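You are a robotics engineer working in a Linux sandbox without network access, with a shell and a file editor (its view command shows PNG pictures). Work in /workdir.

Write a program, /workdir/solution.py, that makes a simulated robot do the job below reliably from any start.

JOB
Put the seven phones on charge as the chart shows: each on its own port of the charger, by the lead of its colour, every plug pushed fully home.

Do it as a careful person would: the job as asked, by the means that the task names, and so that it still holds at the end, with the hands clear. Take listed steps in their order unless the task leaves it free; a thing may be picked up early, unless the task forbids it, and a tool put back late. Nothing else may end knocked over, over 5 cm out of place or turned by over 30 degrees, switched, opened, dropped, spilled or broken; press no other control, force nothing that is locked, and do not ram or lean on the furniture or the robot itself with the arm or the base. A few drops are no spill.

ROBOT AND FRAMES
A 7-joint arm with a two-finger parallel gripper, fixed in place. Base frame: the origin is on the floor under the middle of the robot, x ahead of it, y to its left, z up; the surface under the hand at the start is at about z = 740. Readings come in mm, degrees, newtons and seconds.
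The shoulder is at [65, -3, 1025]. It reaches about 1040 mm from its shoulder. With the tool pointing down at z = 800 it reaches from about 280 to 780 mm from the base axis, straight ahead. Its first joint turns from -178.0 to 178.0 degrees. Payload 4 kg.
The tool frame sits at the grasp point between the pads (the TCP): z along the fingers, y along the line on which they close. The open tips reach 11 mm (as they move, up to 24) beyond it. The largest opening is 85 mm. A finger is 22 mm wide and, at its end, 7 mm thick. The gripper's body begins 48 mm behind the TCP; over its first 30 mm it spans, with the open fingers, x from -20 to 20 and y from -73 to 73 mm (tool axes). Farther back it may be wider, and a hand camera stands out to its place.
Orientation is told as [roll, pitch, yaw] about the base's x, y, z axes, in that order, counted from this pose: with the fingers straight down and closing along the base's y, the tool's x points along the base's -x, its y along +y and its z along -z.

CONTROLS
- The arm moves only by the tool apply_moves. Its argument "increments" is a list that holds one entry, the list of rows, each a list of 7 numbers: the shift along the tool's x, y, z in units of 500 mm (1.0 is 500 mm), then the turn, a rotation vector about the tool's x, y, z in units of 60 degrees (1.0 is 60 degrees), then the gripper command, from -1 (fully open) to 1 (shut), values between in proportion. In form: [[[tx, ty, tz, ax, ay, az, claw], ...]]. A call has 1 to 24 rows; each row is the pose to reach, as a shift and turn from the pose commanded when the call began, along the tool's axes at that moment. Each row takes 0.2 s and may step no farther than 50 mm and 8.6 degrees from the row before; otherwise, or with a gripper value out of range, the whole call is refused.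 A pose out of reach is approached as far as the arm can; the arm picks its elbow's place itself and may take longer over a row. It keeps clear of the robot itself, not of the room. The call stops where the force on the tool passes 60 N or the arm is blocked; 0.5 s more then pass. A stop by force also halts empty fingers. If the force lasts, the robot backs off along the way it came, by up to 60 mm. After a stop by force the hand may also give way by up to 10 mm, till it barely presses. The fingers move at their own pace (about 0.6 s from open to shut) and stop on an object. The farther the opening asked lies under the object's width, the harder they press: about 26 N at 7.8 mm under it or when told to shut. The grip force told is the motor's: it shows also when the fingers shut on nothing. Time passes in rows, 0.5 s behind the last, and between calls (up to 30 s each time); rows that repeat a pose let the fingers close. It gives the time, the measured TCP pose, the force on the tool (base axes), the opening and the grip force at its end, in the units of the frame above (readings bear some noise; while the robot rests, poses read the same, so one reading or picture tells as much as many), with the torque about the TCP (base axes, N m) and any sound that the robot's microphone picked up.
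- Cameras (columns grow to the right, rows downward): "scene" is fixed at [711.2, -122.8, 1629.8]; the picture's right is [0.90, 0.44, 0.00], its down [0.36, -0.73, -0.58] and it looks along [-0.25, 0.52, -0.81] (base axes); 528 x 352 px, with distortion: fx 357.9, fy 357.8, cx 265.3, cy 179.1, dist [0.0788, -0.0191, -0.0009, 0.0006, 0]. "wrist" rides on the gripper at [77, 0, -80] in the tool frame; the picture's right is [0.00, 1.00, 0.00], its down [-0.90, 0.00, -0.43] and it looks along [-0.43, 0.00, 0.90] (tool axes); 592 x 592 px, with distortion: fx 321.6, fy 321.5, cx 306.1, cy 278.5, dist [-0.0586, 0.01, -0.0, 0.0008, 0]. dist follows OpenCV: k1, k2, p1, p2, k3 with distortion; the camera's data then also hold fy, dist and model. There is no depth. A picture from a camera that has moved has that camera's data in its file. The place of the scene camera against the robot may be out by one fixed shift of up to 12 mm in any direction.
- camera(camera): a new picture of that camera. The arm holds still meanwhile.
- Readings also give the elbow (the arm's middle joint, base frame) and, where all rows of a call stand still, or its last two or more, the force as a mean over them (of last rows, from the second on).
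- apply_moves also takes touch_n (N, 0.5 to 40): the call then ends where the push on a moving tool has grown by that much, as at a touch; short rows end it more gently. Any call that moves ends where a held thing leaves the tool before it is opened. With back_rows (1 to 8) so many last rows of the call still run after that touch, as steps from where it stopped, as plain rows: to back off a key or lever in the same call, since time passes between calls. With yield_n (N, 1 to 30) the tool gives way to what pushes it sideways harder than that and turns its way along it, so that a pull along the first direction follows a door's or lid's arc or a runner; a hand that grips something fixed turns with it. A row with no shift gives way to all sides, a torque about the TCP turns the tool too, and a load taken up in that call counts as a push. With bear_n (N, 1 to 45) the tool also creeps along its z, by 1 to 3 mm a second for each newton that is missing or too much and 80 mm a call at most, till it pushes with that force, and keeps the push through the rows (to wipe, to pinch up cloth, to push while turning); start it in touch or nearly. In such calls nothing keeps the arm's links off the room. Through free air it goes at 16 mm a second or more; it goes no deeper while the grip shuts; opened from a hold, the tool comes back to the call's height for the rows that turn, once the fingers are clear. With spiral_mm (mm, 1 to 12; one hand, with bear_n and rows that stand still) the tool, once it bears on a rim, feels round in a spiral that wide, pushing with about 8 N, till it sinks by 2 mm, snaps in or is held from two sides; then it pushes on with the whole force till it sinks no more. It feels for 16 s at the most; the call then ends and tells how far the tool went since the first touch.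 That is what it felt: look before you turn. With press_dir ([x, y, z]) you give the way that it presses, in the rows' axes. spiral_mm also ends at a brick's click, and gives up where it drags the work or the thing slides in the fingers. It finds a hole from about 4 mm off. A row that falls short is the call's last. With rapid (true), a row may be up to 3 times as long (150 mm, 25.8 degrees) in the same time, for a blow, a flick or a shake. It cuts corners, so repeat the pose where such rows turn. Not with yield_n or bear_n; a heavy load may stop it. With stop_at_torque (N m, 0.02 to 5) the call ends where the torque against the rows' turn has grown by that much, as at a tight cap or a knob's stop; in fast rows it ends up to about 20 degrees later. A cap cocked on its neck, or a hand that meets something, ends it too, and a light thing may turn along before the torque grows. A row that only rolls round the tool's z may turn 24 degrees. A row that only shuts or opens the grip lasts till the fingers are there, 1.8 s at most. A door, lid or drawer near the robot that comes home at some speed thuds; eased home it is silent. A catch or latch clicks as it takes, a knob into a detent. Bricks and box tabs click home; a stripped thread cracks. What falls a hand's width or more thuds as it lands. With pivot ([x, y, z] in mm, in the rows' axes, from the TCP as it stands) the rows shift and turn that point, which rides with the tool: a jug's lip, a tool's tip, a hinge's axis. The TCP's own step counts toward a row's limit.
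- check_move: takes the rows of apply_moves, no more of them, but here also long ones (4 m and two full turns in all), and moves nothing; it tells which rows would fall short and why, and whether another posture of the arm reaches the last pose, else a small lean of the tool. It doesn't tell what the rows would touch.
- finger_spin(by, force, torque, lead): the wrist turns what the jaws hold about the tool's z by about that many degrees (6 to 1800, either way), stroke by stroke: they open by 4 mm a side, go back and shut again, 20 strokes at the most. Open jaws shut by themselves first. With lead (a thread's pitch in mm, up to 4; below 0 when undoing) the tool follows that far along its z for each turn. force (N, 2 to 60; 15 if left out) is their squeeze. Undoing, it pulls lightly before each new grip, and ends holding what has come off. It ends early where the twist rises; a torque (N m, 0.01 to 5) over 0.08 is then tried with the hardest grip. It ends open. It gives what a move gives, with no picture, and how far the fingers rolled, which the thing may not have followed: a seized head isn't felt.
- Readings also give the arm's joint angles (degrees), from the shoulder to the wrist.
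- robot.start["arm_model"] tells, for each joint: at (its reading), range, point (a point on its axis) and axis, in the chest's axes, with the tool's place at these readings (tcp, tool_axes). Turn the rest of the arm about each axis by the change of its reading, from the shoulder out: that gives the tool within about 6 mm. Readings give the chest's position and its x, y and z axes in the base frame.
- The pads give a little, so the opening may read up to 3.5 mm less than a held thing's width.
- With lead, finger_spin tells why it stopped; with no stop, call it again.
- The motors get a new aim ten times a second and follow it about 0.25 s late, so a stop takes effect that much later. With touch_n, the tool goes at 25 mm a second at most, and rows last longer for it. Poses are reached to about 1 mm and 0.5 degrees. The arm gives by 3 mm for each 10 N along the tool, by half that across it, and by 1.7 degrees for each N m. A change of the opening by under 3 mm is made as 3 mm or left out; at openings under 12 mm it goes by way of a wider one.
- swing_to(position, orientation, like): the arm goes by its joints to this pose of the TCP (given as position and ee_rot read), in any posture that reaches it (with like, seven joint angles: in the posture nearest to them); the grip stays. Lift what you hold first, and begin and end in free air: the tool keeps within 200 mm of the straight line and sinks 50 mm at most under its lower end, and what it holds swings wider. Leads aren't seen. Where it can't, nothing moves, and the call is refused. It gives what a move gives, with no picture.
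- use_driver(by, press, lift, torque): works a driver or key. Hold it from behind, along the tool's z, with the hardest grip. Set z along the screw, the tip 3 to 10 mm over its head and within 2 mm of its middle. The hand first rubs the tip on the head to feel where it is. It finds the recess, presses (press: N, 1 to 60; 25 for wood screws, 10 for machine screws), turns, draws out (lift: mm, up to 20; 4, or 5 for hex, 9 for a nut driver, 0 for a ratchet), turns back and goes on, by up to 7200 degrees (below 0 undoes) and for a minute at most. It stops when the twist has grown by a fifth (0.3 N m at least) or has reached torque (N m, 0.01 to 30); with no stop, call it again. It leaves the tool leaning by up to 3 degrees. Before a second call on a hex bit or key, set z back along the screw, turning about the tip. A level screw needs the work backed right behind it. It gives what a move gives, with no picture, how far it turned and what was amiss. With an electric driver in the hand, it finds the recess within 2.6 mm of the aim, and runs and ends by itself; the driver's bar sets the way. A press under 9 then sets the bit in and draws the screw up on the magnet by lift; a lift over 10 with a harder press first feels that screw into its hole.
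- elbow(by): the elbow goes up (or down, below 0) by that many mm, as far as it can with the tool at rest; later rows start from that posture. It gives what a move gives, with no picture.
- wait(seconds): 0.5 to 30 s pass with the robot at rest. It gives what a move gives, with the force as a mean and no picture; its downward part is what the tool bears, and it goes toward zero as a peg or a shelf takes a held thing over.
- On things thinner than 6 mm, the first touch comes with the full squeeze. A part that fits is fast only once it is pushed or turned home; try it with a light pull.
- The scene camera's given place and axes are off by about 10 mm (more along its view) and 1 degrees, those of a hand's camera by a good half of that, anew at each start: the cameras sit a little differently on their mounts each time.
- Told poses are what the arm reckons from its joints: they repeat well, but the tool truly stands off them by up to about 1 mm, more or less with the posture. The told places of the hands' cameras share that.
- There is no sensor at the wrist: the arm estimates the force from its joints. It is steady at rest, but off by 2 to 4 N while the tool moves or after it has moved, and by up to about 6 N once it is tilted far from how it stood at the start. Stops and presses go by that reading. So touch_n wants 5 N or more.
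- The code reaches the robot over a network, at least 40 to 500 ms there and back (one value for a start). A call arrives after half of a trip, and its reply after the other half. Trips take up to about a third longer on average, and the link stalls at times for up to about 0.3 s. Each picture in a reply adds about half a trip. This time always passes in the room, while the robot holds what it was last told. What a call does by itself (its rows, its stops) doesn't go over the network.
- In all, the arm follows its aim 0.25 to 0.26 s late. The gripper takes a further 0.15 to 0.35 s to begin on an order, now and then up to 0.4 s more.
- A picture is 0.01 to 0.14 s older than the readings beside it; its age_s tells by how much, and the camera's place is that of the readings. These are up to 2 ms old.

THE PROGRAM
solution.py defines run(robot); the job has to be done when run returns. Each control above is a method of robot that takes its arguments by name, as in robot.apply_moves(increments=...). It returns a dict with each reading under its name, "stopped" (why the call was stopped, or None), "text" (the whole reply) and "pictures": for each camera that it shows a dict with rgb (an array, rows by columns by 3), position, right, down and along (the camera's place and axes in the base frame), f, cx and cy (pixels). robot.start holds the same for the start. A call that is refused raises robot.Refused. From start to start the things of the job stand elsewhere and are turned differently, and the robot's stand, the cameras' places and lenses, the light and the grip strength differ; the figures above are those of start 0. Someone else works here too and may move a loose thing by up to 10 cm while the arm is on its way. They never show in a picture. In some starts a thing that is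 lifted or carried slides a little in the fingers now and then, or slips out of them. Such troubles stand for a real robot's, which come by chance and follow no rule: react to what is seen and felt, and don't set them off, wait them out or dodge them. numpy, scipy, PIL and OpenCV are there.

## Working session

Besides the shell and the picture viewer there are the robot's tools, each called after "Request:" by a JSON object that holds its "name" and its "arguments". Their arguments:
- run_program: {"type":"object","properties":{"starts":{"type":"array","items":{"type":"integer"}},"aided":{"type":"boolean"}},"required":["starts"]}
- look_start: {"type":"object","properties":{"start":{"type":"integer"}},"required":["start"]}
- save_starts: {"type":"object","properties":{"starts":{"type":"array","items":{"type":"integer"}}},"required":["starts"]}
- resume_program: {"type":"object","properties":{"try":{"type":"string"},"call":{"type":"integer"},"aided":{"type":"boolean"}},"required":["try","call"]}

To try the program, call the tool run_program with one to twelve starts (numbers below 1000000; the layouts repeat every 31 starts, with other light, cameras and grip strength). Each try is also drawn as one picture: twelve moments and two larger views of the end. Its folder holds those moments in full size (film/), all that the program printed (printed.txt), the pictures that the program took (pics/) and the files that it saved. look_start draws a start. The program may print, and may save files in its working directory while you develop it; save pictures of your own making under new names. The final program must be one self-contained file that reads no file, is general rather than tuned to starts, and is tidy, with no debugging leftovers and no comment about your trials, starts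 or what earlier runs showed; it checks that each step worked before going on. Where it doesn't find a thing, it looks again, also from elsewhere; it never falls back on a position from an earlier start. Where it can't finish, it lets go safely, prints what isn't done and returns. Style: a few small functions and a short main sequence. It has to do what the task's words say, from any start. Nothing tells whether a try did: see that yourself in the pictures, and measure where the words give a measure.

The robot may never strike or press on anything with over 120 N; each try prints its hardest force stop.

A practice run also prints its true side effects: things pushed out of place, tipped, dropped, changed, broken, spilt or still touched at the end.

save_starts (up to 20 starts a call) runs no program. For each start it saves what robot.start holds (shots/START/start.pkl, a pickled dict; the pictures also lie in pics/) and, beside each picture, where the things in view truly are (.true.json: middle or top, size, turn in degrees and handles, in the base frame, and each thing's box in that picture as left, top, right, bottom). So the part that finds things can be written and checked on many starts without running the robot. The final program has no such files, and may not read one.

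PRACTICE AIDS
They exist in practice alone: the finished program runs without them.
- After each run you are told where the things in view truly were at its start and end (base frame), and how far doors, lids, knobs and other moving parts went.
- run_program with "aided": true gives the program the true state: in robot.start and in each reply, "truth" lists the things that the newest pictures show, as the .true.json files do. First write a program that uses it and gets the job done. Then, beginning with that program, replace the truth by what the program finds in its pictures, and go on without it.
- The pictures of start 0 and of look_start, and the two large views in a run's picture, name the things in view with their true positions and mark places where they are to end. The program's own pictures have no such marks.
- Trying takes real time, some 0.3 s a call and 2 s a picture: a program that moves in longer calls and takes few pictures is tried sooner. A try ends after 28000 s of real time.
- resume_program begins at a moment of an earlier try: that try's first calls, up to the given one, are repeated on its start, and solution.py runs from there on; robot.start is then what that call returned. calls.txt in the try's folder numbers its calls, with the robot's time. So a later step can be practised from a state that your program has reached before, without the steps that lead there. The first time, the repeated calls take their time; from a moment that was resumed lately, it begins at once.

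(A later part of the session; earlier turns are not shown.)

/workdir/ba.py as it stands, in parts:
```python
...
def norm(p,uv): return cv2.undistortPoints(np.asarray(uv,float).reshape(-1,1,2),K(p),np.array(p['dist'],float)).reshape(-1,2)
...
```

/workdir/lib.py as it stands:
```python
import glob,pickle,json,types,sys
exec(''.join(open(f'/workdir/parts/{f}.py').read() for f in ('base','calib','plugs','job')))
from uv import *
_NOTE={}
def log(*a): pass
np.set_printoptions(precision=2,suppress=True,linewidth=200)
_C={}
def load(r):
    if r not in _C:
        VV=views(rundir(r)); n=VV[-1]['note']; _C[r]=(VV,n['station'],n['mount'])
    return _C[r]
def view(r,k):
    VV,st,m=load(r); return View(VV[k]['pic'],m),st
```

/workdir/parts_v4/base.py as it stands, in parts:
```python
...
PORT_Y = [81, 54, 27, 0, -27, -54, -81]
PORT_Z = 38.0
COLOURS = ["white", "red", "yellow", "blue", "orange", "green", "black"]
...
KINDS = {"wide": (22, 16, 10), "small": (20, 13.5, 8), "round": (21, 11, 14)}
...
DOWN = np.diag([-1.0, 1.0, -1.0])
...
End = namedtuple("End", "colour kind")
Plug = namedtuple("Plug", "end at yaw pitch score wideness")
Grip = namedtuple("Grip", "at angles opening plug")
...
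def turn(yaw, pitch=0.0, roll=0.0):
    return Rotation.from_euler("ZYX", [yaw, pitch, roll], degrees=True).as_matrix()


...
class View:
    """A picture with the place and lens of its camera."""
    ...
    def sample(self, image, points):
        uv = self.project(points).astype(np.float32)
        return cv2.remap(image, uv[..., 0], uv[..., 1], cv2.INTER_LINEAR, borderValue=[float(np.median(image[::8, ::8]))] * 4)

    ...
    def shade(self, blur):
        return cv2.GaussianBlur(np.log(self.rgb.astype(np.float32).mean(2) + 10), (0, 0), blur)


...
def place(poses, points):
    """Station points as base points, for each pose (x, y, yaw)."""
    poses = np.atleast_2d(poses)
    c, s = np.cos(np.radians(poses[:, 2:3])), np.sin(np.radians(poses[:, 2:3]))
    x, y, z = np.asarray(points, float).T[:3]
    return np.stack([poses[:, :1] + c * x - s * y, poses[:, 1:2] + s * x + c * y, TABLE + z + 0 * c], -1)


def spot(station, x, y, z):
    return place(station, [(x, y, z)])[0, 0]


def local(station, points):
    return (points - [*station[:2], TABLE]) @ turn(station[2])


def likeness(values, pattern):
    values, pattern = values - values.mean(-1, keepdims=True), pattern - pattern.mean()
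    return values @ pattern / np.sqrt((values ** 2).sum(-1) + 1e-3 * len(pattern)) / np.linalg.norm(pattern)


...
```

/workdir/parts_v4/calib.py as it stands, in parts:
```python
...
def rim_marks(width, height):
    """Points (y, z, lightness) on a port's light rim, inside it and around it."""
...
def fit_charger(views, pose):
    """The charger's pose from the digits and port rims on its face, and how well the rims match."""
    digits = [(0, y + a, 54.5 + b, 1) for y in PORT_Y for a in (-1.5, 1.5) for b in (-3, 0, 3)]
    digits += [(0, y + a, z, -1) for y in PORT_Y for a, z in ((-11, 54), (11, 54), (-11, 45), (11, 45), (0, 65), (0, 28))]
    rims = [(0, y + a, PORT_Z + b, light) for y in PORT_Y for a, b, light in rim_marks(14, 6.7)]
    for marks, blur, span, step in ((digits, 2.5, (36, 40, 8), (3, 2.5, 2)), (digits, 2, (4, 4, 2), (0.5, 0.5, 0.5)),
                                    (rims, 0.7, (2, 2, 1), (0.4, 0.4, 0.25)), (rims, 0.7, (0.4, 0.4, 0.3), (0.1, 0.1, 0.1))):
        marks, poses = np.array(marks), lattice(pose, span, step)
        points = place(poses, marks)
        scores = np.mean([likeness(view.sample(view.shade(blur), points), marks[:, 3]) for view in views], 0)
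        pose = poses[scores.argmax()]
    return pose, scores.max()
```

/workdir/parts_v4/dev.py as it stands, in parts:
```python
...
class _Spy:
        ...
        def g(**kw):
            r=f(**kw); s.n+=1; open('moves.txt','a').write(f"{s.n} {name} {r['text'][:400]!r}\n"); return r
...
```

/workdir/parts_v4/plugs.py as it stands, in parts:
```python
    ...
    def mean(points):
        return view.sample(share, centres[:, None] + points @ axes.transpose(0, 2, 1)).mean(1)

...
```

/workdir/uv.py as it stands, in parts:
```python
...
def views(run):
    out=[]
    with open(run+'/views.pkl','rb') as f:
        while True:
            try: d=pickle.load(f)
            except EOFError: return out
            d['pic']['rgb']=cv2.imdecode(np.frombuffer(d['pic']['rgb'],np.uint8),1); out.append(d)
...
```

View /workdir/v/a.png

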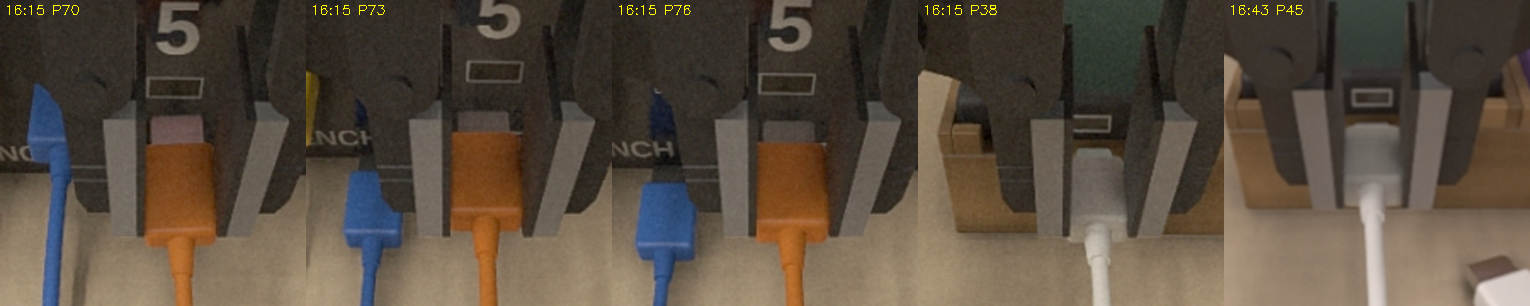

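```bash
cd /workdir && sed -i 's/((digits, 2.5, (36, 40, 8), (3, 2.5, 2))/((digits, 2.5, (36, 100, 8), (3, 2.5, 2))/' parts/calib.py && cat > t1.py <<'E'
from lib import *
import re,time
for d in sorted(glob.glob('runs/01[456]_*')):
    r='%d:%s'%(int(d[5:8]),d.split('start')[1]); VV,st,m=load(r)
    c=[l for l in open(d+'/log.txt') if l.startswith('coarse')][-1]; g=np.array(re.findall(r'\[(.*?)\]',c)[1].split(),float)
    ks=[x['k'] for x in VV if x['tag'].endswith('find_station/look_at') or x['tag'].endswith('find_station')]
    k0=[x['k'] for x in VV if 'table_views' in x['tag']][0]
    V=[View(VV[k]['pic'],m) for k in range(k0-4,k0)]
    t=time.time(); p,s=fit_charger(V,g); t=time.time()-t
    rims=np.array([(0, y + a, PORT_Z + b, light) for y in PORT_Y for a, b, light in rim_marks(14, 6.7)])
    alt=[np.mean([likeness(v.sample(v.shade(.7),place([*spot(p,0,dy,0)[:2],p[2]],rims)),rims[:,3]) for v in V]) for dy in(-27,27)]
    print(r,local(p,np.r_[g[:2],0])[:2].round(0),(g[2]-p[2]).round(1),'diff',(p-st).round(1),round(float(s),2),np.round(alt,2),round(t,1)); _C.clear() if '_C' in dir() else 0
E
python t1.py; cat inh.py | head -30
```

```text
14:10 [-1. -2.] -1.4 diff [0. 0. 0.] 0.54 [0.4 0.3] 0.9
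14:12 [ -0. -16.] -0.1 diff [0. 0. 0.] 0.48 [0.34 0.26] 0.8
14:13 [ -2. -11.] -0.9 diff [0. 0. 0.] 0.69 [0.48 0.35] 0.9
14:2 [  8. -10.] -2.0 diff [0. 0. 0.] 0.48 [0.34 0.23] 0.9
14:25 [-14. -13.] -3.1 diff [0. 0. 0.] 0.66 [0.44 0.31] 0.9
14:5 [ 2. -4.] 1.6 diff [0. 0. 0.] 0.69 [0.45 0.32] 0.9
15:14 [ -4. -12.] -0.4 diff [0. 0. 0.] 0.7 [0.49 0.37] 1.0
15:15 [-11. -20.] -2.4 diff [0. 0. 0.] 0.68 [0.49 0.36] 0.9
15:33 [ 14. -19.] 0.6 diff [0. 0. 0.] 0.52 [0.38 0.25] 0.9
15:41 [ 2. -9.] -1.6 diff [0. 0. 0.] 0.63 [0.42 0.29] 0.8
15:43 [  4. -10.] 1.1 diff [0. 0. 0.] 0.62 [0.43 0.31] 0.9
15:44 [ 0. -2.] -1.5 diff [0. 0. 0.] 0.65 [0.44 0.32] 1.0
16:14 [-1. -9.] -1.9 diff [0. 0. 0.] 0.69 [0.49 0.36] 0.9
16:15 [-11. -20.] -1.9 diff [0. 0. 0.] 0.68 [0.48 0.35] 0.9
16:33 [ 19. -11.] 0.5 diff [0. 0. 0.] 0.52 [0.37 0.26] 0.9
16:41 [  5. -54.] 0.5 diff [ 0.2 26.9  0.7] 0.52 [0.45 0.3 ] 0.9
16:43 [  4. -10.] 1.1 diff [0. 0. 0.] 0.61 [0.43 0.31] 0.8
16:44 [-0. -2.] -1.5 diff [0. 0. 0.] 0.66 [0.45 0.33] 0.9
import glob,pickle,json,types,re
src=''.join(open(f'parts/{f}.py').read() for f in ('base','calib','plugs','job')); exec(src)
from uv import *
def inhand(runs):
    out=[]
    for r in runs:
        txt=open(r+'/moves.txt').read()
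        for d in views(r):
            if not d['tag'].endswith('insert'): continue
            seg=txt[txt.index(f"{d['call']} PIC {d['k']} "):]; seg=seg[:seg.index('# bring')] if '# bring' in seg else seg
            g=lambda t:(lambda m:m and list(map(float,re.findall(r'-?\d+\.\d*',m[1])))[:3])(re.search(r'#   %s (.*)'%t,seg))
            n=d['note']; plug=Plug(End(*n['plug'][0]),*n['plug'][1:]); grip=Grip(*n['grip']); v=View(d['pic'],n['mount'])
            R=turn(*grip.angles)@DOWN
            out.append(dict(r=r[5:],k=d['k'],v=v,plug=plug,grip=grip,station=n['station'],at=v.hand+v.hand_axes@R.T@(plug.at-grip.at),axes=v.hand_axes@R.T@turn(plug.yaw),L=g('lined'),T=g('tried'),snap='snap' in seg))
    return out
if __name__=='__main__':
    A=[a for a in inhand(sorted(glob.glob('runs/012*'))) if a['T']]
    W=[a for a in A if a['plug'].end.kind==sys.argv[1]]
    W.sort(key=lambda a:a['T'][0]); print(len(W),[(a['T'][0],int(a['snap'])) for a in W])
    ims=[]
    for a in W[:16]+W[-24::3]:
        v=a['v']; L,Wd,t=KINDS[a['plug'].end.kind]; S=3; c=v.project(a['at']+a['axes']@[2,0,0])
        im=cv2.resize(cv2.getRectSubPix(v.rgb[:,:,::-1].copy(),(70,130),tuple(map(float,c))),None,fx=S,fy=S,interpolation=cv2.INTER_CUBIC)
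        im=(255*(im/255.)**.7).astype(np.uint8)
        for x,z,w in ((-L/2,-4.5,Wd),(-L/2,4.5,Wd),(L/2,4.5,Wd),(L/2+t,2.25,12)):
            for s in (-1,1):
                q=(v.project(a['at']+np.array([[x,s*w/2,z],[x,s*(w/2+3),z]])@a['axes'].T)-c+[35,65])*S
                cv2.line(im,*map(tuple,q.astype(int).tolist()),(0,255,255),1)
        im=cv2.flip(im,-1)
        cv2.putText(im,f"{a['r'][9:]}:{a['k']} T{a['T'][0]:.1f} {'*'*a['snap']}",(2,12),0,.45,(255,255,255)); cv2.putText(im,f"y{a['L'][1]:.1f} z{a['L'][2]:.1f}",(2,28),0,.45,(255,255,255)); ims.append(im)
```

```bash
cd /workdir && cat > inh.py <<'E'
from lib import *
import lib,re
def inhand(runs):
    out=[]
    for r in runs:
        txt=open(r+'/moves.txt').read()
        for d in views(r):
            if not d['tag'].endswith('insert'): continue
            seg=txt[txt.index(f"{d['call']} PIC {d['k']} "):]; seg=seg[:seg.index('# bring')] if '# bring' in seg else seg
            P=re.findall(r'#  pushed (.*)',seg); n=d['note']
            plug=Plug(End(*n['plug'][0]),*n['plug'][1:]); grip=Grip(*n['grip'],plug); v=View(d['pic'],n['mount'])
            k=next((i for i,p in enumerate(P) if 'snap' in p),-1 if P else -2)
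            out.append(dict(r=r[6:8]+':'+r.split('start')[1],k=d['k'],v=v,plug=plug,grip=grip,station=n['station'],res=k))
    return out
def held_pose(v,grip):
    R=turn(*grip.angles)@DOWN; plug=grip.plug; T=v.hand_axes@R.T
    off=(plug.at-grip.at)@R*[1,0,1]
    return v.hand+v.hand_axes@off,T@turn(plug.yaw,plug.pitch)
if __name__=='__main__':
    A=inhand([r for r in sorted(glob.glob('runs/01[456]_*')) if '016_start41' not in r])
    for a in A: a['v'].rgb=a['v'].rgb
    pickle.dump([{**a,'v':a['v'].__dict__,'plug':(tuple(a['plug'].end),*a['plug'][1:]),'grip':a['grip'][:3]} for a in A],open('/tmp/inh.pkl','wb')); print(len(A))
E
python inh.py; cat > t2.py <<'E'
from inh import *
A=pickle.load(open('/tmp/inh.pkl','rb'))
for a in A:
    v=View.__new__(View); v.__dict__=a['v']; a['v']=v; a['plug']=Plug(End(*a['plug'][0]),*a['plug'][1:]); a['grip']=Grip(*a['grip'],a['plug'])
def edges(a):
    v=a['v']; at,ax=held_pose(v,a['grip']); L,W,t=KINDS[a['plug'].end.kind]
    img=cv2.GaussianBlur(np.log(v.rgb.astype(np.float32)+15),(0,0),0.7); s=np.arange(-7,7.01,0.25); out=[]
    for x,z,ys in ((L/2,4.2,np.linspace(-.35,.35,9)),(-L/2,-4.2,np.array([-.42,-.38,-.34,.34,.38,.42]))):
        pts=np.array([[(x+d,y*W,z) for y in ys] for d in s]); p=v.sample(img,at+pts@ax.T).mean(1)
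        g=np.linalg.norm(p[6:]-p[:-6],axis=1); out+=[s[3+g.argmax()],g.max()]
    return out
if __name__=='__main__':
    for a in A: a['e']=edges(a)
    for kind in KINDS:
        for col in COLOURS:
            B=[a for a in A if a['plug'].end==End(col,kind) and a['res']==0]
            if B:
                E=np.array([a['e'] for a in B]); print(kind,col,len(B),'front',np.percentile(E[:,0],[0,20,50,80,100]),'rear',np.percentile(E[:,2],[0,20,50,80,100]),E[:,[1,3]].min(0))
    for a in A:
        if a['res']<0 or a['res']>1: print(a['r'],a['k'],*a['plug'].end,a['res'],np.array(a['e'])[[0,2]],round(a['plug'].pitch),end=' | ')
E
python t2.py
```

```text
246
wide white 16 front [-0.25  0.75  4.75  6.25  6.25] rear [-1.5   0.    0.38  0.75  1.  ] [0.38 0.1 ]
wide red 14 front [-1.   -0.25  0.    0.2   6.25] rear [-0.25  0.25  0.62  0.75  1.  ] [0.63 0.83]
wide yellow 17 front [-0.75  0.1   6.    6.25  6.25] rear [0.   0.25 0.5  0.75 5.  ] [0.44 0.55]
wide blue 17 front [-0.75 -0.45  0.5   6.    6.25] rear [-0.25 -0.2   0.25  0.75  4.75] [0.48 0.66]
wide orange 14 front [0.25 4.3  6.25 6.25 6.25] rear [-0.25  0.3   0.75  1.    2.5 ] [0.41 0.57]
wide green 18 front [-0.25  0.6   5.75  6.25  6.25] rear [-1.25  0.1   0.38  0.75  1.25] [0.44 0.5 ]
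wide black 12 front [-1.5  -0.5  -0.38  0.2   2.5 ] rear [-1.    0.    0.25  0.7   2.75] [0.7  1.07]
small white 11 front [0.5  1.25 1.75 5.   6.25] rear [-3.   -0.75  0.    1.    2.5 ] [0.38 0.21]
small red 16 front [-0.75 -0.25  0.12  2.    3.75] rear [-2.    0.75  1.25  1.75  2.  ] [0.65 0.67]
small blue 13 front [-1.   -0.65 -0.5   0.25  0.5 ] rear [-0.25  0.25  0.25  0.75  1.25] [1.01 0.84]
small orange 15 front [-0.5  -0.25  0.    1.15  4.  ] rear [0.5  0.5  0.75 1.   1.5 ] [0.57 0.64]
small black 17 front [-1.5  -1.15 -0.75 -0.3   0.  ] rear [-0.75 -0.25  0.    0.5   1.  ] [1.2  1.19]
round yellow 16 front [-1.25 -0.75  2.88  4.5   5.5 ] rear [1.   1.   1.5  1.75 2.25] [0.32 0.65]
round green 17 front [-1.25 -0.7   0.75  4.2   5.5 ] rear [0.5  1.   1.25 1.7  2.5 ] [0.54 0.59]
14:10 68 black wide -1 [3.25 4.25] 0 | 14:10 91 orange wide -1 [1.75 4.25] -3 | 14:10 110 orange wide -1 [1.75 4.25] 5 | 14:10 126 orange small 2 [6.25 1.  ] 0 | 14:10 135 black wide -1 [-1.25 -1.  ] 0 | 14:12 22 blue small 2 [-0.25  0.75] 0 | 14:12 51 white small 2 [2.   1.25] 0 | 14:12 64 red wide -1 [-1.5  0. ] 0 | 14:13 11 red small -1 [0.5  0.75] 0 | 14:13 109 black wide -1 [0.75 2.5 ] -4 | 14:25 25 blue small 2 [-0.75  1.  ] 0 | 14:25 40 orange small 2 [0. 1.] 0 | 14:25 48 white small 2 [3.25 3.  ] 0 | 14:25 76 black wide 2 [-0.25  0.25] 0 | 14:5 28 blue small 2 [0.  0.5] 0 | 14:5 55 yellow wide -1 [0.75 1.25] 0 | 15:14 42 white small 2 [ 0.5  -2.25] 0 | 15:15 42 white small -1 [2.25 0.75] 0 | 15:33 66 red wide 2 [0.  0.5] 0 | 15:33 69 white wide -1 [6.25 0.  ] 0 | 15:33 81 black wide 2 [-0.75 -0.5 ] 0 | 15:41 12 white small 5 [ 1.25 -1.  ] 0 | 15:43 86 black wide 3 [1.25 6.  ] 18 | 16:14 36 white small 2 [ 0.   -3.75] 0 | 16:15 38 white small -1 [ 1.25 -2.  ] 0 | 16:15 70 orange wide -1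 [-0.75 -0.5 ] 0 | 16:15 73 orange wide -1 [6.25 0.5 ] 0 | 16:15 139 blue wide -1 [-0.5  -1.75] 1 | 16:33 86 red small -2 [-5.  3.] 0 | 
```

```bash
cd /workdir && wc -l parts/*.py && cat parts/base.py
```

```text
  183 parts/base.py
  108 parts/calib.py
   46 parts/dev.py
  424 parts/job.py
  146 parts/plugs.py
   20 parts/survey0.py
  927 total
import itertools
from collections import namedtuple

import cv2
import numpy as np
from scipy.spatial.transform import Rotation

TABLE = 740.0
BAY_Y = [391, 309, 227, 145, -145, -227, -309]
PORT_Y = [81, 54, 27, 0, -27, -54, -81]
PORT_Z = 38.0
COLOURS = ["white", "red", "yellow", "blue", "orange", "green", "black"]
PHONE_KIND = dict(zip(COLOURS, ["small", "small", "round", "small", "small", "round", "small"]))
KINDS = {"wide": (22, 16, 10), "small": (20, 13.5, 8), "round": (21, 11, 14)}
TINTS = {"red": (0.7, -0.37, -0.33), "orange": (0.54, -0.03, -0.51), "yellow": (0.33, 0.28, -0.61),
         "green": (-0.38, 0.41, -0.03), "blue": (-0.56, -0.2, 0.76)}
SHOULDER = np.array([60.0, 0.0, 1025.0])
DOWN = np.diag([-1.0, 1.0, -1.0])
CAMERA_AT = np.array([76.6, 0.0, -80.4])
CAMERA_AXES = Rotation.from_euler("xyz", [-25.5, 0, 90], degrees=True).as_matrix()
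UP = np.array([0.0, 0.0, 1.0])
FINGER_TIP = 24.0

End = namedtuple("End", "colour kind")
Plug = namedtuple("Plug", "end at yaw pitch score wideness")
Grip = namedtuple("Grip", "at angles opening plug")
Job = namedtuple("Job", "arm station lying seated")
ENDS = [End(colour, kind) for colour in COLOURS for kind in (PHONE_KIND[colour], "wide")]


def turn(yaw, pitch=0.0, roll=0.0):
    return Rotation.from_euler("ZYX", [yaw, pitch, roll], degrees=True).as_matrix()


def wrap(angle):
    return (angle + 180) % 360 - 180


def bearing(point):
    return np.degrees(np.arctan2(point[1] - SHOULDER[1], point[0] - SHOULDER[0]))


def lattice(centre, span, step):
    axes = [c + np.arange(-a, a + 1e-6, b) for c, a, b in zip(centre, span, step)]
    return np.stack(np.meshgrid(*axes), -1).reshape(-1, len(axes))


class View:
    """A picture with the place and lens of its camera."""

    def __init__(self, picture, mount=np.zeros(6)):
        self.rgb = picture["rgb"]
        self.lens = np.array([[picture["f"], 0, picture["cx"]], [0, picture["fy"], picture["cy"]], [0, 0, 1]])
        self.dist = np.array(picture["dist"], float)
        self.hand_axes = np.array([picture[k] for k in ("right", "down", "along")], float).T @ CAMERA_AXES.T
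        self.hand = picture["position"] - self.hand_axes @ CAMERA_AT
        self.remount(mount)

    def remount(self, mount):
        axes = self.hand_axes @ Rotation.from_rotvec(mount[3:], degrees=True).as_matrix()
        self.at, self.axes = self.hand + self.hand_axes @ mount[:3] + axes @ CAMERA_AT, axes @ CAMERA_AXES

    def project(self, points):
        c = (points - self.at) @ self.axes
        xy = np.clip(c[..., :2] / np.maximum(c[..., 2:], 1), -1.6, 1.6)
        x, y, r = xy[..., 0], xy[..., 1], (xy ** 2).sum(-1)
        k1, k2, p1, p2, _ = self.dist
        g = 1 + k1 * r + k2 * r * r
        xy = np.stack([x * g + 2 * p1 * x * y + p2 * (r + 2 * x * x), y * g + 2 * p2 * x * y + p1 * (r + 2 * y * y)], -1)
        return xy * np.diag(self.lens)[:2] + self.lens[:2, 2]

    def rays(self, pixels):
        flat = cv2.undistortPoints(np.asarray(pixels, float).reshape(-1, 1, 2), self.lens, self.dist)[:, 0]
        rays = np.c_[flat, np.ones(len(flat))]
        return rays / np.linalg.norm(rays, axis=1, keepdims=True)

    def sample(self, image, points):
        uv = self.project(points).astype(np.float32)
        return cv2.remap(image, uv[..., 0], uv[..., 1], cv2.INTER_LINEAR, borderValue=[float(np.median(image[::8, ::8]))] * 4)

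    def sees(self, points):
        """Which points lie in the picture and are not behind the open fingers."""
        u, v = np.moveaxis(self.project(points), -1, 0)
        return (np.abs(u - 296) < 290) & (v > 6) & ((v < 315) | ((np.abs(u - 306) < 70) & (v < 480)))

    def shade(self, blur):
        return cv2.GaussianBlur(np.log(self.rgb.astype(np.float32).mean(2) + 10), (0, 0), blur)


class Arm:
    """Straight moves in the base frame. Yaw is not wrapped, so it also tells the winding of the last joint."""

    def __init__(self, robot):
        self.robot, self.reply, self.opening, self.mount = robot, robot.start, 85.0, np.zeros(6)
        self.bias, self.snaps = np.zeros(3), 0
        self.angles = np.array([robot.start["joint angles"][6] - 180 + bearing(robot.start["position"]), 0, 0])
        self.sync()

    def measured(self):
        return self.reply["position"] + self.bias

    def side(self):
        return 1 if self.angles[0] > bearing(self.at) - 180 else -1

    def sync(self):
        roll, pitch, yaw = self.reply["ee_rot"]
        self.at = self.measured()
        self.angles = np.array([self.angles[0] + wrap(yaw - self.angles[0]), pitch, roll])

    def rows(self, poses):
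        axes, claw = turn(*self.angles) @ DOWN, float(np.clip(1 - self.opening / 42.5, -1, 1))
        return [[*(axes.T @ (at - self.at) / 500),
                 *(Rotation.from_matrix(axes.T @ turn(*angles) @ DOWN).as_rotvec(degrees=True) / 60), claw]
                for at, angles in poses]

    def move(self, at=None, angles=None, opening=None, step=45.0, hold=0, **options):
        """Returns whether the move ran to its end."""
        at = self.at if at is None else np.asarray(at, float)
        angles = self.angles if angles is None else np.asarray(angles, float)
        self.opening = self.opening if opening is None else opening
        count = int(max(np.linalg.norm(at - self.at) / step, np.linalg.norm(angles - self.angles) / 7.5)) + 1
        poses = list(zip(np.linspace(self.at, at, count + 1), np.linspace(self.angles, angles, count + 1)))[1:]
        poses += poses[-1:] * hold
        while poses:
            part, poses = poses[:22], poses[22:]
            self.reply = self.robot.apply_moves(increments=[self.rows(part)], **options)
            self.snaps += "snap" in self.reply["text"]
            if self.reply["stopped"] or "out of reach" in self.reply["text"]:
                self.sync()
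                return False
            self.at, self.angles = part[-1]
        return True

    def look(self):
        """Takes a picture; from then on the arm counts its position as the picture does."""
        view = View(self.robot.camera(camera="wrist")["pictures"]["wrist"], self.mount)
        change = view.hand - self.measured()
        self.at, self.bias = self.at + change, self.bias + change
        if np.linalg.norm(self.at - view.hand) > 3:
            self.sync()
        return view

    def look_at(self, target, distance, angles):
        axes = turn(*angles) @ DOWN
        self.move(target - axes @ (CAMERA_AT + distance * CAMERA_AXES[:, 2]), angles, hold=1)
        return self.look()


def place(poses, points):
    """Station points as base points, for each pose (x, y, yaw)."""
    poses = np.atleast_2d(poses)
    c, s = np.cos(np.radians(poses[:, 2:3])), np.sin(np.radians(poses[:, 2:3]))
    x, y, z = np.asarray(points, float).T[:3]
    return np.stack([poses[:, :1] + c * x - s * y, poses[:, 1:2] + s * x + c * y, TABLE + z + 0 * c], -1)


def spot(station, x, y, z):
    return place(station, [(x, y, z)])[0, 0]


def local(station, points):
    return (points - [*station[:2], TABLE]) @ turn(station[2])


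def likeness(values, pattern):
    values, pattern = values - values.mean(-1, keepdims=True), pattern - pattern.mean()
    return values @ pattern / np.sqrt((values ** 2).sum(-1) + 1e-3 * len(pattern)) / np.linalg.norm(pattern)


def spot_station(view, poses):
    """The pose at which the dark charger and phones stand out best from the table, and its score."""
    marks = [(x, y, 68, -1) for x in (12, 70, 120, 190) for y in (-88, -40, 0, 40, 88)]
    marks += [(x, y + d, 47, -1) for y in np.delete(BAY_Y, [2, 5]) for x in (15, 40, 125) for d in (-24, 24)]
    marks += [(x, y, 0, 1) for x in (-15, -45) for y in range(-380, 461, 40)]
    marks += [(x, y, 0, 1) for x in (20, 70, 120) for y in (-390, -420, 470, 500)]
    marks = np.array(marks + [(220, y, 0, 1) for y in (-320, -280, 300, 350, 400)], float)
    for blur in (2, 1):
        shade = view.shade(blur)
        scores = np.concatenate([likeness(view.sample(shade, place(part, marks)), marks[:, 3])
                                 for part in np.array_split(poses, len(poses) // 5000 + 1)])
        best = poses[scores.argmax()]
        poses = lattice(best, (24, 24, 5), (3, 3, 0.5))
    return best, scores.max()
```

```bash
cd /workdir && cat parts/job.py
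```

```text
def wound(yaw, at, side):
    """The yaw as the arm counts it with its last joint wound to this side."""
    return bearing(at) + wrap(yaw - bearing(at)) - (360 if side < 0 else 0)


def reachable(at, angles):
    wrist = at + 309.5 * turn(*angles)[:, 2]
    span = np.linalg.norm(wrist - SHOULDER)
    swivel = np.degrees(np.arccos(np.clip((314 ** 2 + span ** 2 - 421 ** 2) / (628 * span), -1, 1)))
    return span < 724 and abs(angles[0] - bearing(wrist) + 180) < 172 + min(0.9 * swivel, 40)


def look_down(arm, target, distance, swing=12):
    """A picture of a place, from as steeply above as the arm reaches."""
    side = arm.side()
    for pitch in range(10, -45, -5):
        angles = (wound(bearing(target) - swing * side, target, side), pitch, 0)
        at = target - turn(*angles) @ DOWN @ (CAMERA_AT + distance * CAMERA_AXES[:, 2])
        if np.linalg.norm(at + 309.5 * turn(*angles)[:, 2] - SHOULDER) < 700:
            break
    return arm.look_at(target, distance, angles)


def table_views(arm, station, x=-110, shift=0):
    return [look_down(arm, spot(station, x, y + shift, 0), 320) for y in (420, 170, -80, -330)]


def station_guesses(arm):
    anywhere = lattice((450, 200, 20), (450, 700, 90), (20, 20, 5))
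    yield spot_station(View(arm.robot.start["pictures"]["scene"]), anywhere)[0]
    for heading in (45, 0, 90, -45):
        yield spot_station(look_down(arm, np.array([*(SHOULDER + turn(heading) @ [600, 0, 0])[:2], TABLE]), 480), anywhere)[0]


def find_station(arm):
    """The station's pose (x, y, yaw) and views of the table before it; also calibrates the hand camera."""
    for station in station_guesses(arm):
        side = arm.side()
        for _ in range(3):
            guess, target = station, spot(station, -30, 30, 0)
            views = [arm.look_at(target, 430, (wound(station[2] - 15 * side, target, side), 0, 0))]
            station, score = spot_station(views[0], lattice(guess, (160, 160, 12), (10, 10, 3)))
            log("coarse", guess, station, score)
            if np.linalg.norm(station - guess) < 60:
                break
        if score < 0.6:
            continue
        for target, distance, yaw, pitch, roll in (((-20, 60, 40), 220, -60, -10, 10), ((0, 0, 45), 170, -30, -25, 0),
                                                   ((0, 0, 45), 200, -5, -10, 15), ((0, -20, 45), 190, -15, -15, -10)):
            target = spot(station, *np.multiply(target, (1, side, 1)))
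            views.append(arm.look_at(target, distance, (wound(station[2] + yaw * side, target, side), pitch, roll * side)))
        views += table_views(arm, station)
        arm.mount, support = fit_mount(views)
        station, score = fit_charger(views[1:5], station)
        log("station", station, score, arm.mount, support)
        if score > 0.2 and support > 30:
            return station, views[5:]
    return None, []


def behind_seated(job, view, plug):
    sockets = [socket(job.station, end) for end in job.seated if end.colour == plug.end.colour]
    return any(np.linalg.norm(np.cross(plug.at - view.at, at - view.at)) < 14 * np.linalg.norm(plug.at - view.at) for at in sockets)


def note_plugs(job, views, colour):
    """Notes where the views show this lead's plugs lying; returns the ends that were seen."""
    found = [plug for view in views for plug in find_plugs(view, job.station, colour)
             if plug.score > 0.72 and not behind_seated(job, view, plug)]
    found.sort(key=lambda plug: -plug.score)
    found = [a for k, a in enumerate(found) if all(np.linalg.norm(a.at - b.at) > 14 for b in found[:k])]
    log(" seen", colour, [(p.end.kind, local(job.station, p.at)[:2], round(wrap(p.yaw - job.station[2])), round(float(p.score), 2), round(float(p.wideness), 2)) for p in found])
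    ends = [end for end in ENDS if end.colour == colour]
    loose = [end for end in ends if end not in job.seated]
    if len(found) > 1 and (len(loose) == 2 or found[1].score > 0.9):
        found = sorted(found[:2], key=lambda plug: plug.wideness)
    else:
        ends = sorted(loose, key=lambda end: unlikeness(job, found[0], end))[:1] if found else []
    for end, plug in zip(ends, found):
        job.lying[end] = plug._replace(end=end)
        job.seated.discard(end)
    return ends


def unlikeness(job, plug, end):
    distance = np.linalg.norm(job.lying[end].at - plug.at) if end in job.lying else 60
    return min(distance, 60) / 200 + plug.wideness * (-1 if end.kind == "wide" else 1)


def survey(job, views=None):
    """Finds the plugs that are not home, if need be by looking again from other places."""
    job.lying.clear()
    for x, shift in ((-110, 0), (-170, 90), (-50, -90)):
        missing = {end.colour for end in ENDS if end not in job.seated and end not in job.lying}
        views = missing and (views or table_views(job.arm, job.station, x, shift))
        for colour in missing:
            note_plugs(job, views, colour)
        views = None


def check_sockets(job):
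    """Looks at every socket and notes which plugs are in; returns how far each of them stands out."""
    arm, station = job.arm, job.station
    views = {y: look_down(arm, spot(station, 5, y, PORT_Z), 200) for y in (350, 186, -186, -300)}
    views[0] = look_down(arm, spot(station, -15, -50 * arm.side(), PORT_Z), 200, swing=90)
    fits = {}
    for end in ENDS:
        y = local(station, socket(station, end))[1]
        fits[end] = fit_seated(views[min(views, key=lambda aim: abs(aim - y))], station, end)
        log(" socket", *end, round(float(fits[end][0]), 2), fits[end][1])
    job.seated.clear()
    job.seated.update(end for end in ENDS if fits[end][0] > 0.45)
    return {end: fits[end][1] for end in job.seated}


def lane(end):
    """The y of the plug's own strip of the table, over which no other lead hangs before the plug's turn."""
    y = BAY_Y[COLOURS.index(end.colour)]
    return y - 41 * np.sign(y) * (end.kind == "wide")


def tips(at, angles):
    return at - FINGER_TIP * turn(*angles)[:, 2]


def overhang(angles):
    """How far the fingertips' lowest corner lies under their middle."""
    return 11 * abs(np.sin(np.radians(angles[1]))) + 18 * abs(np.sin(np.radians(angles[2])))


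def grip_pose(plug, side, skew, pitch, roll):
    length, width, _ = KINDS[plug.end.kind]
    angles = np.array([wound(plug.yaw + skew, plug.at, side), plug.pitch + pitch, roll], float)
    at = plug.at + turn(plug.yaw, plug.pitch) @ [-4, 0, 0.3 if plug.end.kind == "wide" else -0.5]
    at[2] = max(at[2], TABLE + 1 + overhang(angles))
    return Grip(at + FINGER_TIP * turn(*angles)[:, 2], angles, width + 8 + length * abs(np.sin(np.radians(skew))), plug)


def carried(grip, at, yaw):
    """The hand's pose that brings the gripped plug level to a new place and yaw."""
    plug = grip.plug
    reach = (grip.at - plug.at) @ turn(plug.yaw, plug.pitch)
    return at + turn(yaw) @ reach, grip.angles + [wrap(yaw - plug.yaw), -plug.pitch, 0]


def hand_clear(station, at, angles, opening):
    """Whether the hand keeps off the charger, the racks and the phones."""
    parts = [(11, 7, -24), (8, 13, -17), (14, 20, 14), (14, 31, 28), (20, 13, 20), (20, 60, 48)]
    points = np.array([(a * x, b * (y + opening / 2), z) for x, y, z in parts for a in (-1, 1) for b in (-1, 1)])
    x, y, z = local(station, at + points @ turn(*angles).T).T
    top = np.where(x > -2.5, np.where(np.abs(y) < 102, 71, 50), 32)
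    return not np.any((x > -8) & (np.abs(y - 41) < 400) & (z < top))


def plan_grip(job, plug, target, ways):
    """The first of these ways (skew, pitch, roll) to grip the plug with which it can be taken to the target."""
    for way, side in itertools.product(ways, (job.arm.side(), -job.arm.side())):
        grip = grip_pose(plug, side, *way)
        if (reachable(grip.at + 40 * UP, grip.angles) and reachable(*carried(grip, target, job.station[2]))
                and hand_clear(job.station, *grip[:3])):
            return grip
    return None


def plugging_grip(job, plug):
    ways = [(0, pitch, 0) for pitch in ([0] if plug.end.kind == "wide" else [0, -10, -15, -20, -25, -30])]
    return plan_grip(job, plug, socket(job.station, plug.end) + turn(job.station[2]) @ [12, 0, 10], ways)


def moving_grip(job, plug, rest):
    ways = itertools.product((0, 15, -15, 30, -30, 180), (0, -10, -20, -25, -30, -35), (0, 8, -8))
    ways = sorted(ways, key=lambda way: min(abs(way[0]), 40) + abs(way[1]) + 3 * abs(way[2]))
    return plan_grip(job, plug._replace(pitch=0), rest + 40 * UP, ways)


def resting_place(job, end, nearest):
    """A free place in the plug's lane, at this x or farther out, from which it can be plugged in."""
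    for x in range(nearest, -230, -10):
        at = spot(job.station, x, lane(end), 4.5)
        free = all(np.linalg.norm(at - plug.at) > 35 for plug in job.lying.values() if plug.end != end)
        if free and plugging_grip(job, Plug(end, spot(job.station, x + 10, lane(end), 4.5), job.station[2], 0, 1, 0)):
            break
    return at


def settle(arm, at, within, **options):
    """Moves, then takes up what the hand stayed short."""
    arm.move(at, **options)
    for _ in range(2):
        miss = at - arm.measured()
        if within < np.abs(miss).max() < 3:
            arm.move(arm.at + 0.6 * miss)


def hover(arm, at, angles, opening=85):
    """Goes above a pose; the last joint is wound round in the open."""
    over = at + 70 * UP
    while not reachable(over, angles) and np.linalg.norm(over - at) < 150:
        over = over - 10 * turn(bearing(over))[:, 0]
    if abs(angles[0] - arm.angles[0]) > 100:
        middle = (over + arm.at) / 2
        middle = middle + turn(bearing(middle))[:, 0] * min(0, 520 - np.linalg.norm((middle - SHOULDER)[:2]))
        middle[2] = TABLE + 190
        arm.move(middle, (arm.angles[0], 0, 0))
        arm.move(middle, (angles[0], 0, 0))
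    arm.move(over, angles, opening=opening, hold=1)


def look_from_aside(arm, grip):
    across = turn(grip.plug.yaw)[:, 1]
    hover(arm, grip.at - 70 * np.copysign(1, across @ (grip.at - SHOULDER)) * across, grip.angles)
    return arm.look()


def way_in(job, views, grip):
    """The shift from the grip at which the shut fingers can come down without meeting a hanging cable."""
    axes, grid = turn(grip.angles[0]), lattice((0, 0, 21.5), (44, 38, 12.5), (1, 1, 5)).reshape(77, 89 * 6, 3)
    cables = cables_at(views, job.station, grip.plug, tips(*grip[:2]) + grid @ axes.T).reshape(77, 89, 6).max(2)
    cables = cv2.blur(cables.astype(np.float32), (27, 19))
    shifts = [(x, y, 0) for x in range(-30, 31, 5) for y in range(-28, 29, 4)
              if hand_clear(job.station, grip.at + axes @ (x, y, 0), grip.angles, 0)]
    best = min(shifts, key=lambda shift: max(cables[38 + shift[1], 44 + shift[0]], 0.06) + 0.001 * np.linalg.norm(shift))
    log(" way", np.array(best, float), round(float(cables[38, 44]), 3), round(float(cables[38 + best[1], 44 + best[0]]), 3))
    return axes @ best


def holds(arm):
    return arm.reply["gripper_width"] > 8


def let_go(arm, opening):
    arm.move(opening=opening, hold=2)
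    arm.move([*arm.at[:2], TABLE + 105], step=12)


def come_down(job, grip, over):
    """Lowers the open fingers round the plug; if a neighbour is in the way, they come down further along and plough in."""
    arm = job.arm
    for along in (0, -38, 32, -58):
        shift = along * turn(grip.angles[0])[:, 0]
        if hand_clear(job.station, grip.at + shift, grip.angles, grip.opening):
            arm.move(over + shift, opening=grip.opening, step=6)
            arm.move(grip.at + shift, step=4, touch_n=8)
            log(" lower", along, arm.measured() - grip.at - shift)
            if (arm.measured() - grip.at)[2] < 2:
                settle(arm, grip.at, 0.8, step=4, touch_n=8)
                break
            arm.move(over + shift)
    log(" down", arm.measured() - grip.at, arm.reply["wrist_force"])
    return np.linalg.norm(arm.measured() - grip.at) < 3


def pick(job, grip, aside):
    """Comes down shut beside any cable over the plug, brushes it away and takes the plug. Returns the grip or None."""
    arm, plug = job.arm, grip.plug
    over = grip.at + UP * (7.5 + overhang(grip.angles - [0, plug.pitch, 0]))
    hover(arm, grip.at + aside, grip.angles, opening=0)
    arm.move(over + aside + 35 * UP, step=20)
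    arm.move(over + aside, step=7, touch_n=10)
    if aside.any():
        arm.move(over, step=5, touch_n=10)
    if come_down(job, grip, over):
        arm.move(opening=0, hold=3)
        log(" shut", arm.measured() - grip.at, arm.reply["gripper_width"], arm.reply["grip_force"])
        if -1.2 < arm.reply["gripper_width"] - KINDS[plug.end.kind][1] < 1.6:
            return grip._replace(at=arm.measured())
    let_go(arm, grip.opening)
    return None


def set_down(job, grip, rest):
    """Lays the held plug at its resting place. Returns whether it was still held there."""
    arm = job.arm
    at, angles = carried(grip, rest, job.station[2])
    if holds(arm) and arm.move(at + 55 * UP, angles, step=20):
        arm.move(at + 0.5 * UP, step=6, touch_n=8)
    held = holds(arm)
    log(" set down", held, arm.measured() - at)
    at = np.array([*tips(arm.at, arm.angles)[:2], rest[2]])
    job.lying[grip.plug.end] = grip.plug._replace(at=at, yaw=job.station[2], pitch=0)
    let_go(arm, grip.opening)
    return held


def push(arm, way, distance):
    """Pushes firmly, then takes the load off the plug."""
    arm.move(arm.at + way * distance, step=2, touch_n=25)
    log(" pushed", (arm.measured() - _NOTE["home"]) @ turn(_NOTE["station"][2]), arm.reply["wrist_force"] @ turn(_NOTE["station"][2]), arm.reply["gripper_width"], "snap" * ("snap" in arm.reply["text"]), (arm.reply["stopped"] or "")[:60])
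    arm.move(arm.at + way * ((arm.measured() - arm.at) @ way + 1), step=5)


def insert(job, grip):
    """Takes the held plug to its socket and pushes it home. Returns whether it snapped in."""
    arm, axes, (_, width, tip) = job.arm, turn(job.station[2]), KINDS[grip.plug.end.kind]
    home, angles = carried(grip, socket(job.station, grip.plug.end), job.station[2])
    before = home + axes @ [-tip - 14, 0, 1]
    if not (arm.move(before + 21 * UP, angles, step=20) and holds(arm)):
        return False
    arm.move(before, step=5, touch_n=8)
    _NOTE.update(grip=tuple(grip[:3]), plug=(tuple(grip.plug.end), *grip.plug[1:]), home=home)
    arm.look()
    snaps = arm.snaps
    for y, z in ((0, -0.5), (0, -2), (0, 1), (0, 2.5), (1.3, -0.5), (-1.3, -0.5)):
        settle(arm, home + axes @ [-tip - 2, y, z], 0.6, step=3, touch_n=8)
        log(" lined", (arm.measured() - home) @ axes - [0, y, z - 0.5])
        if not holds(arm):
            return False
        push(arm, axes[:, 0], tip + 16)
        if arm.snaps > snaps:
            let_go(arm, width + 5)
            return True
        arm.move(home + axes @ [-tip - 5, y, z], step=3)
    arm.move(before, step=3)
    arm.move(before + 21 * UP, step=10)
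    return False


def press_home(job, end, out):
    """Takes a plug that stands out of its socket and pushes it in."""
    way = turn(job.station[2])[:, 0]
    grip = plugging_grip(job, Plug(end, socket(job.station, end) - out * way, job.station[2], 0, 1, 0))
    log("bring", *end, "press", grip and grip.angles)
    grip = grip and pick(job, grip._replace(opening=grip.opening - 3), np.zeros(3))
    if grip:
        _NOTE.update(home=grip.at + out * way)
        push(job.arm, way, out + 14)
        let_go(job.arm, grip.opening)


def look_closely(job, end, rest):
    """Looks at a plug from above till it lies as expected. Returns the view and the hand's pose, or None."""
    for _ in range(4):
        plug = job.lying.get(end)
        if not plug:
            break
        grip = plugging_grip(job, plug) or moving_grip(job, plug, rest) or grip_pose(plug._replace(yaw=job.station[2]), job.arm.side(), 0, -20, 0)
        log("bring", *end, _NOTE["to"], grip.angles)
        _NOTE.update(plug=(tuple(plug.end), *plug[1:]), grip=tuple(grip[:3]))
        hover(job.arm, *grip[:2])
        view = job.arm.look()
        if end not in note_plugs(job, [view], end.colour):
            survey(job)
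        elif np.linalg.norm(plug.at - job.lying[end].at) < 25 and abs(wrap(plug.yaw - job.lying[end].yaw)) < 35:
            return view, grip
    return None, None


def bring(job, end, to_socket):
    """Takes a plug to its socket, or else to its lane; looks at it afresh before each try."""
    arm = job.arm
    _NOTE["to"] = to_socket
    for nearest in (-55, -75, -95) * 2:
        rest = resting_place(job, end, nearest)
        view, grip = look_closely(job, end, rest)
        if not view:
            return
        plug = job.lying[end]
        x, y, _ = local(job.station, plug.at)
        if not to_socket and abs(y - lane(end)) < 12 and (x > -80 or end.kind == "wide") and plugging_grip(job, plug):
            return
        views = [view, look_from_aside(arm, grip)]
        plug = fit_tilt(views, job.station, plug)
        straight = to_socket and plugging_grip(job, plug)
        grip = straight or moving_grip(job, plug, rest)
        grip = grip and pick(job, grip, way_in(job, views, grip))
        if not grip:
            continue
        arm.move(arm.at + 55 * UP, step=15)
        if straight and holds(arm) and insert(job, grip):
            job.seated.add(end)
            del job.lying[end]
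            return
        if set_down(job, grip, rest) and not to_socket:
            return


def spread_out(job):
    """Lays the plugs in their lanes, in an order in which no lead crosses a lying plug; the outermost go straight home."""
    def rank(end):
        leftward = local(job.station, job.lying[end].at)[1] < lane(end)
        return (0, -lane(end)) if leftward else (1, lane(end))

    for end in sorted(job.lying, key=rank):
        bring(job, end, lane(end) in (BAY_Y[0], BAY_Y[-1]))


def plug_in(job):
    """Fills the charger from the middle outward, then the loose phones from the outside inward."""
    for end in sorted((end for end in job.lying if end.kind == "wide"), key=lambda end: (lane(end) < 0, abs(lane(end)))):
        bring(job, end, True)
    survey(job)
    for end in sorted((end for end in job.lying if end.kind != "wide"), key=lambda end: (lane(end) > 0, -abs(lane(end)))):
        bring(job, end, True)


def not_home(job):
    outs = check_sockets(job)
    return {end: outs.get(end) for end in ENDS if outs.get(end, np.inf) > 2.2}


def run(robot):
    arm = Arm(robot)
    station, views = find_station(arm)
    if station is None:
        print("Not done: the charger was not found.")
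        return
    job = Job(arm, station, {}, set())
    _NOTE.update(station=station, mount=arm.mount)
    survey(job, views)
    spread_out(job)
    table_views(arm, station)
    plug_in(job)
    left = not_home(job)
    for _ in range(1):
        if left:
            for end in job.seated & set(left):
                press_home(job, end, left[end])
            survey(job)
            plug_in(job)
            left = not_home(job)
    for end in left:
        print(f"Not done: the {end.kind} {end.colour} plug is not home.")
```

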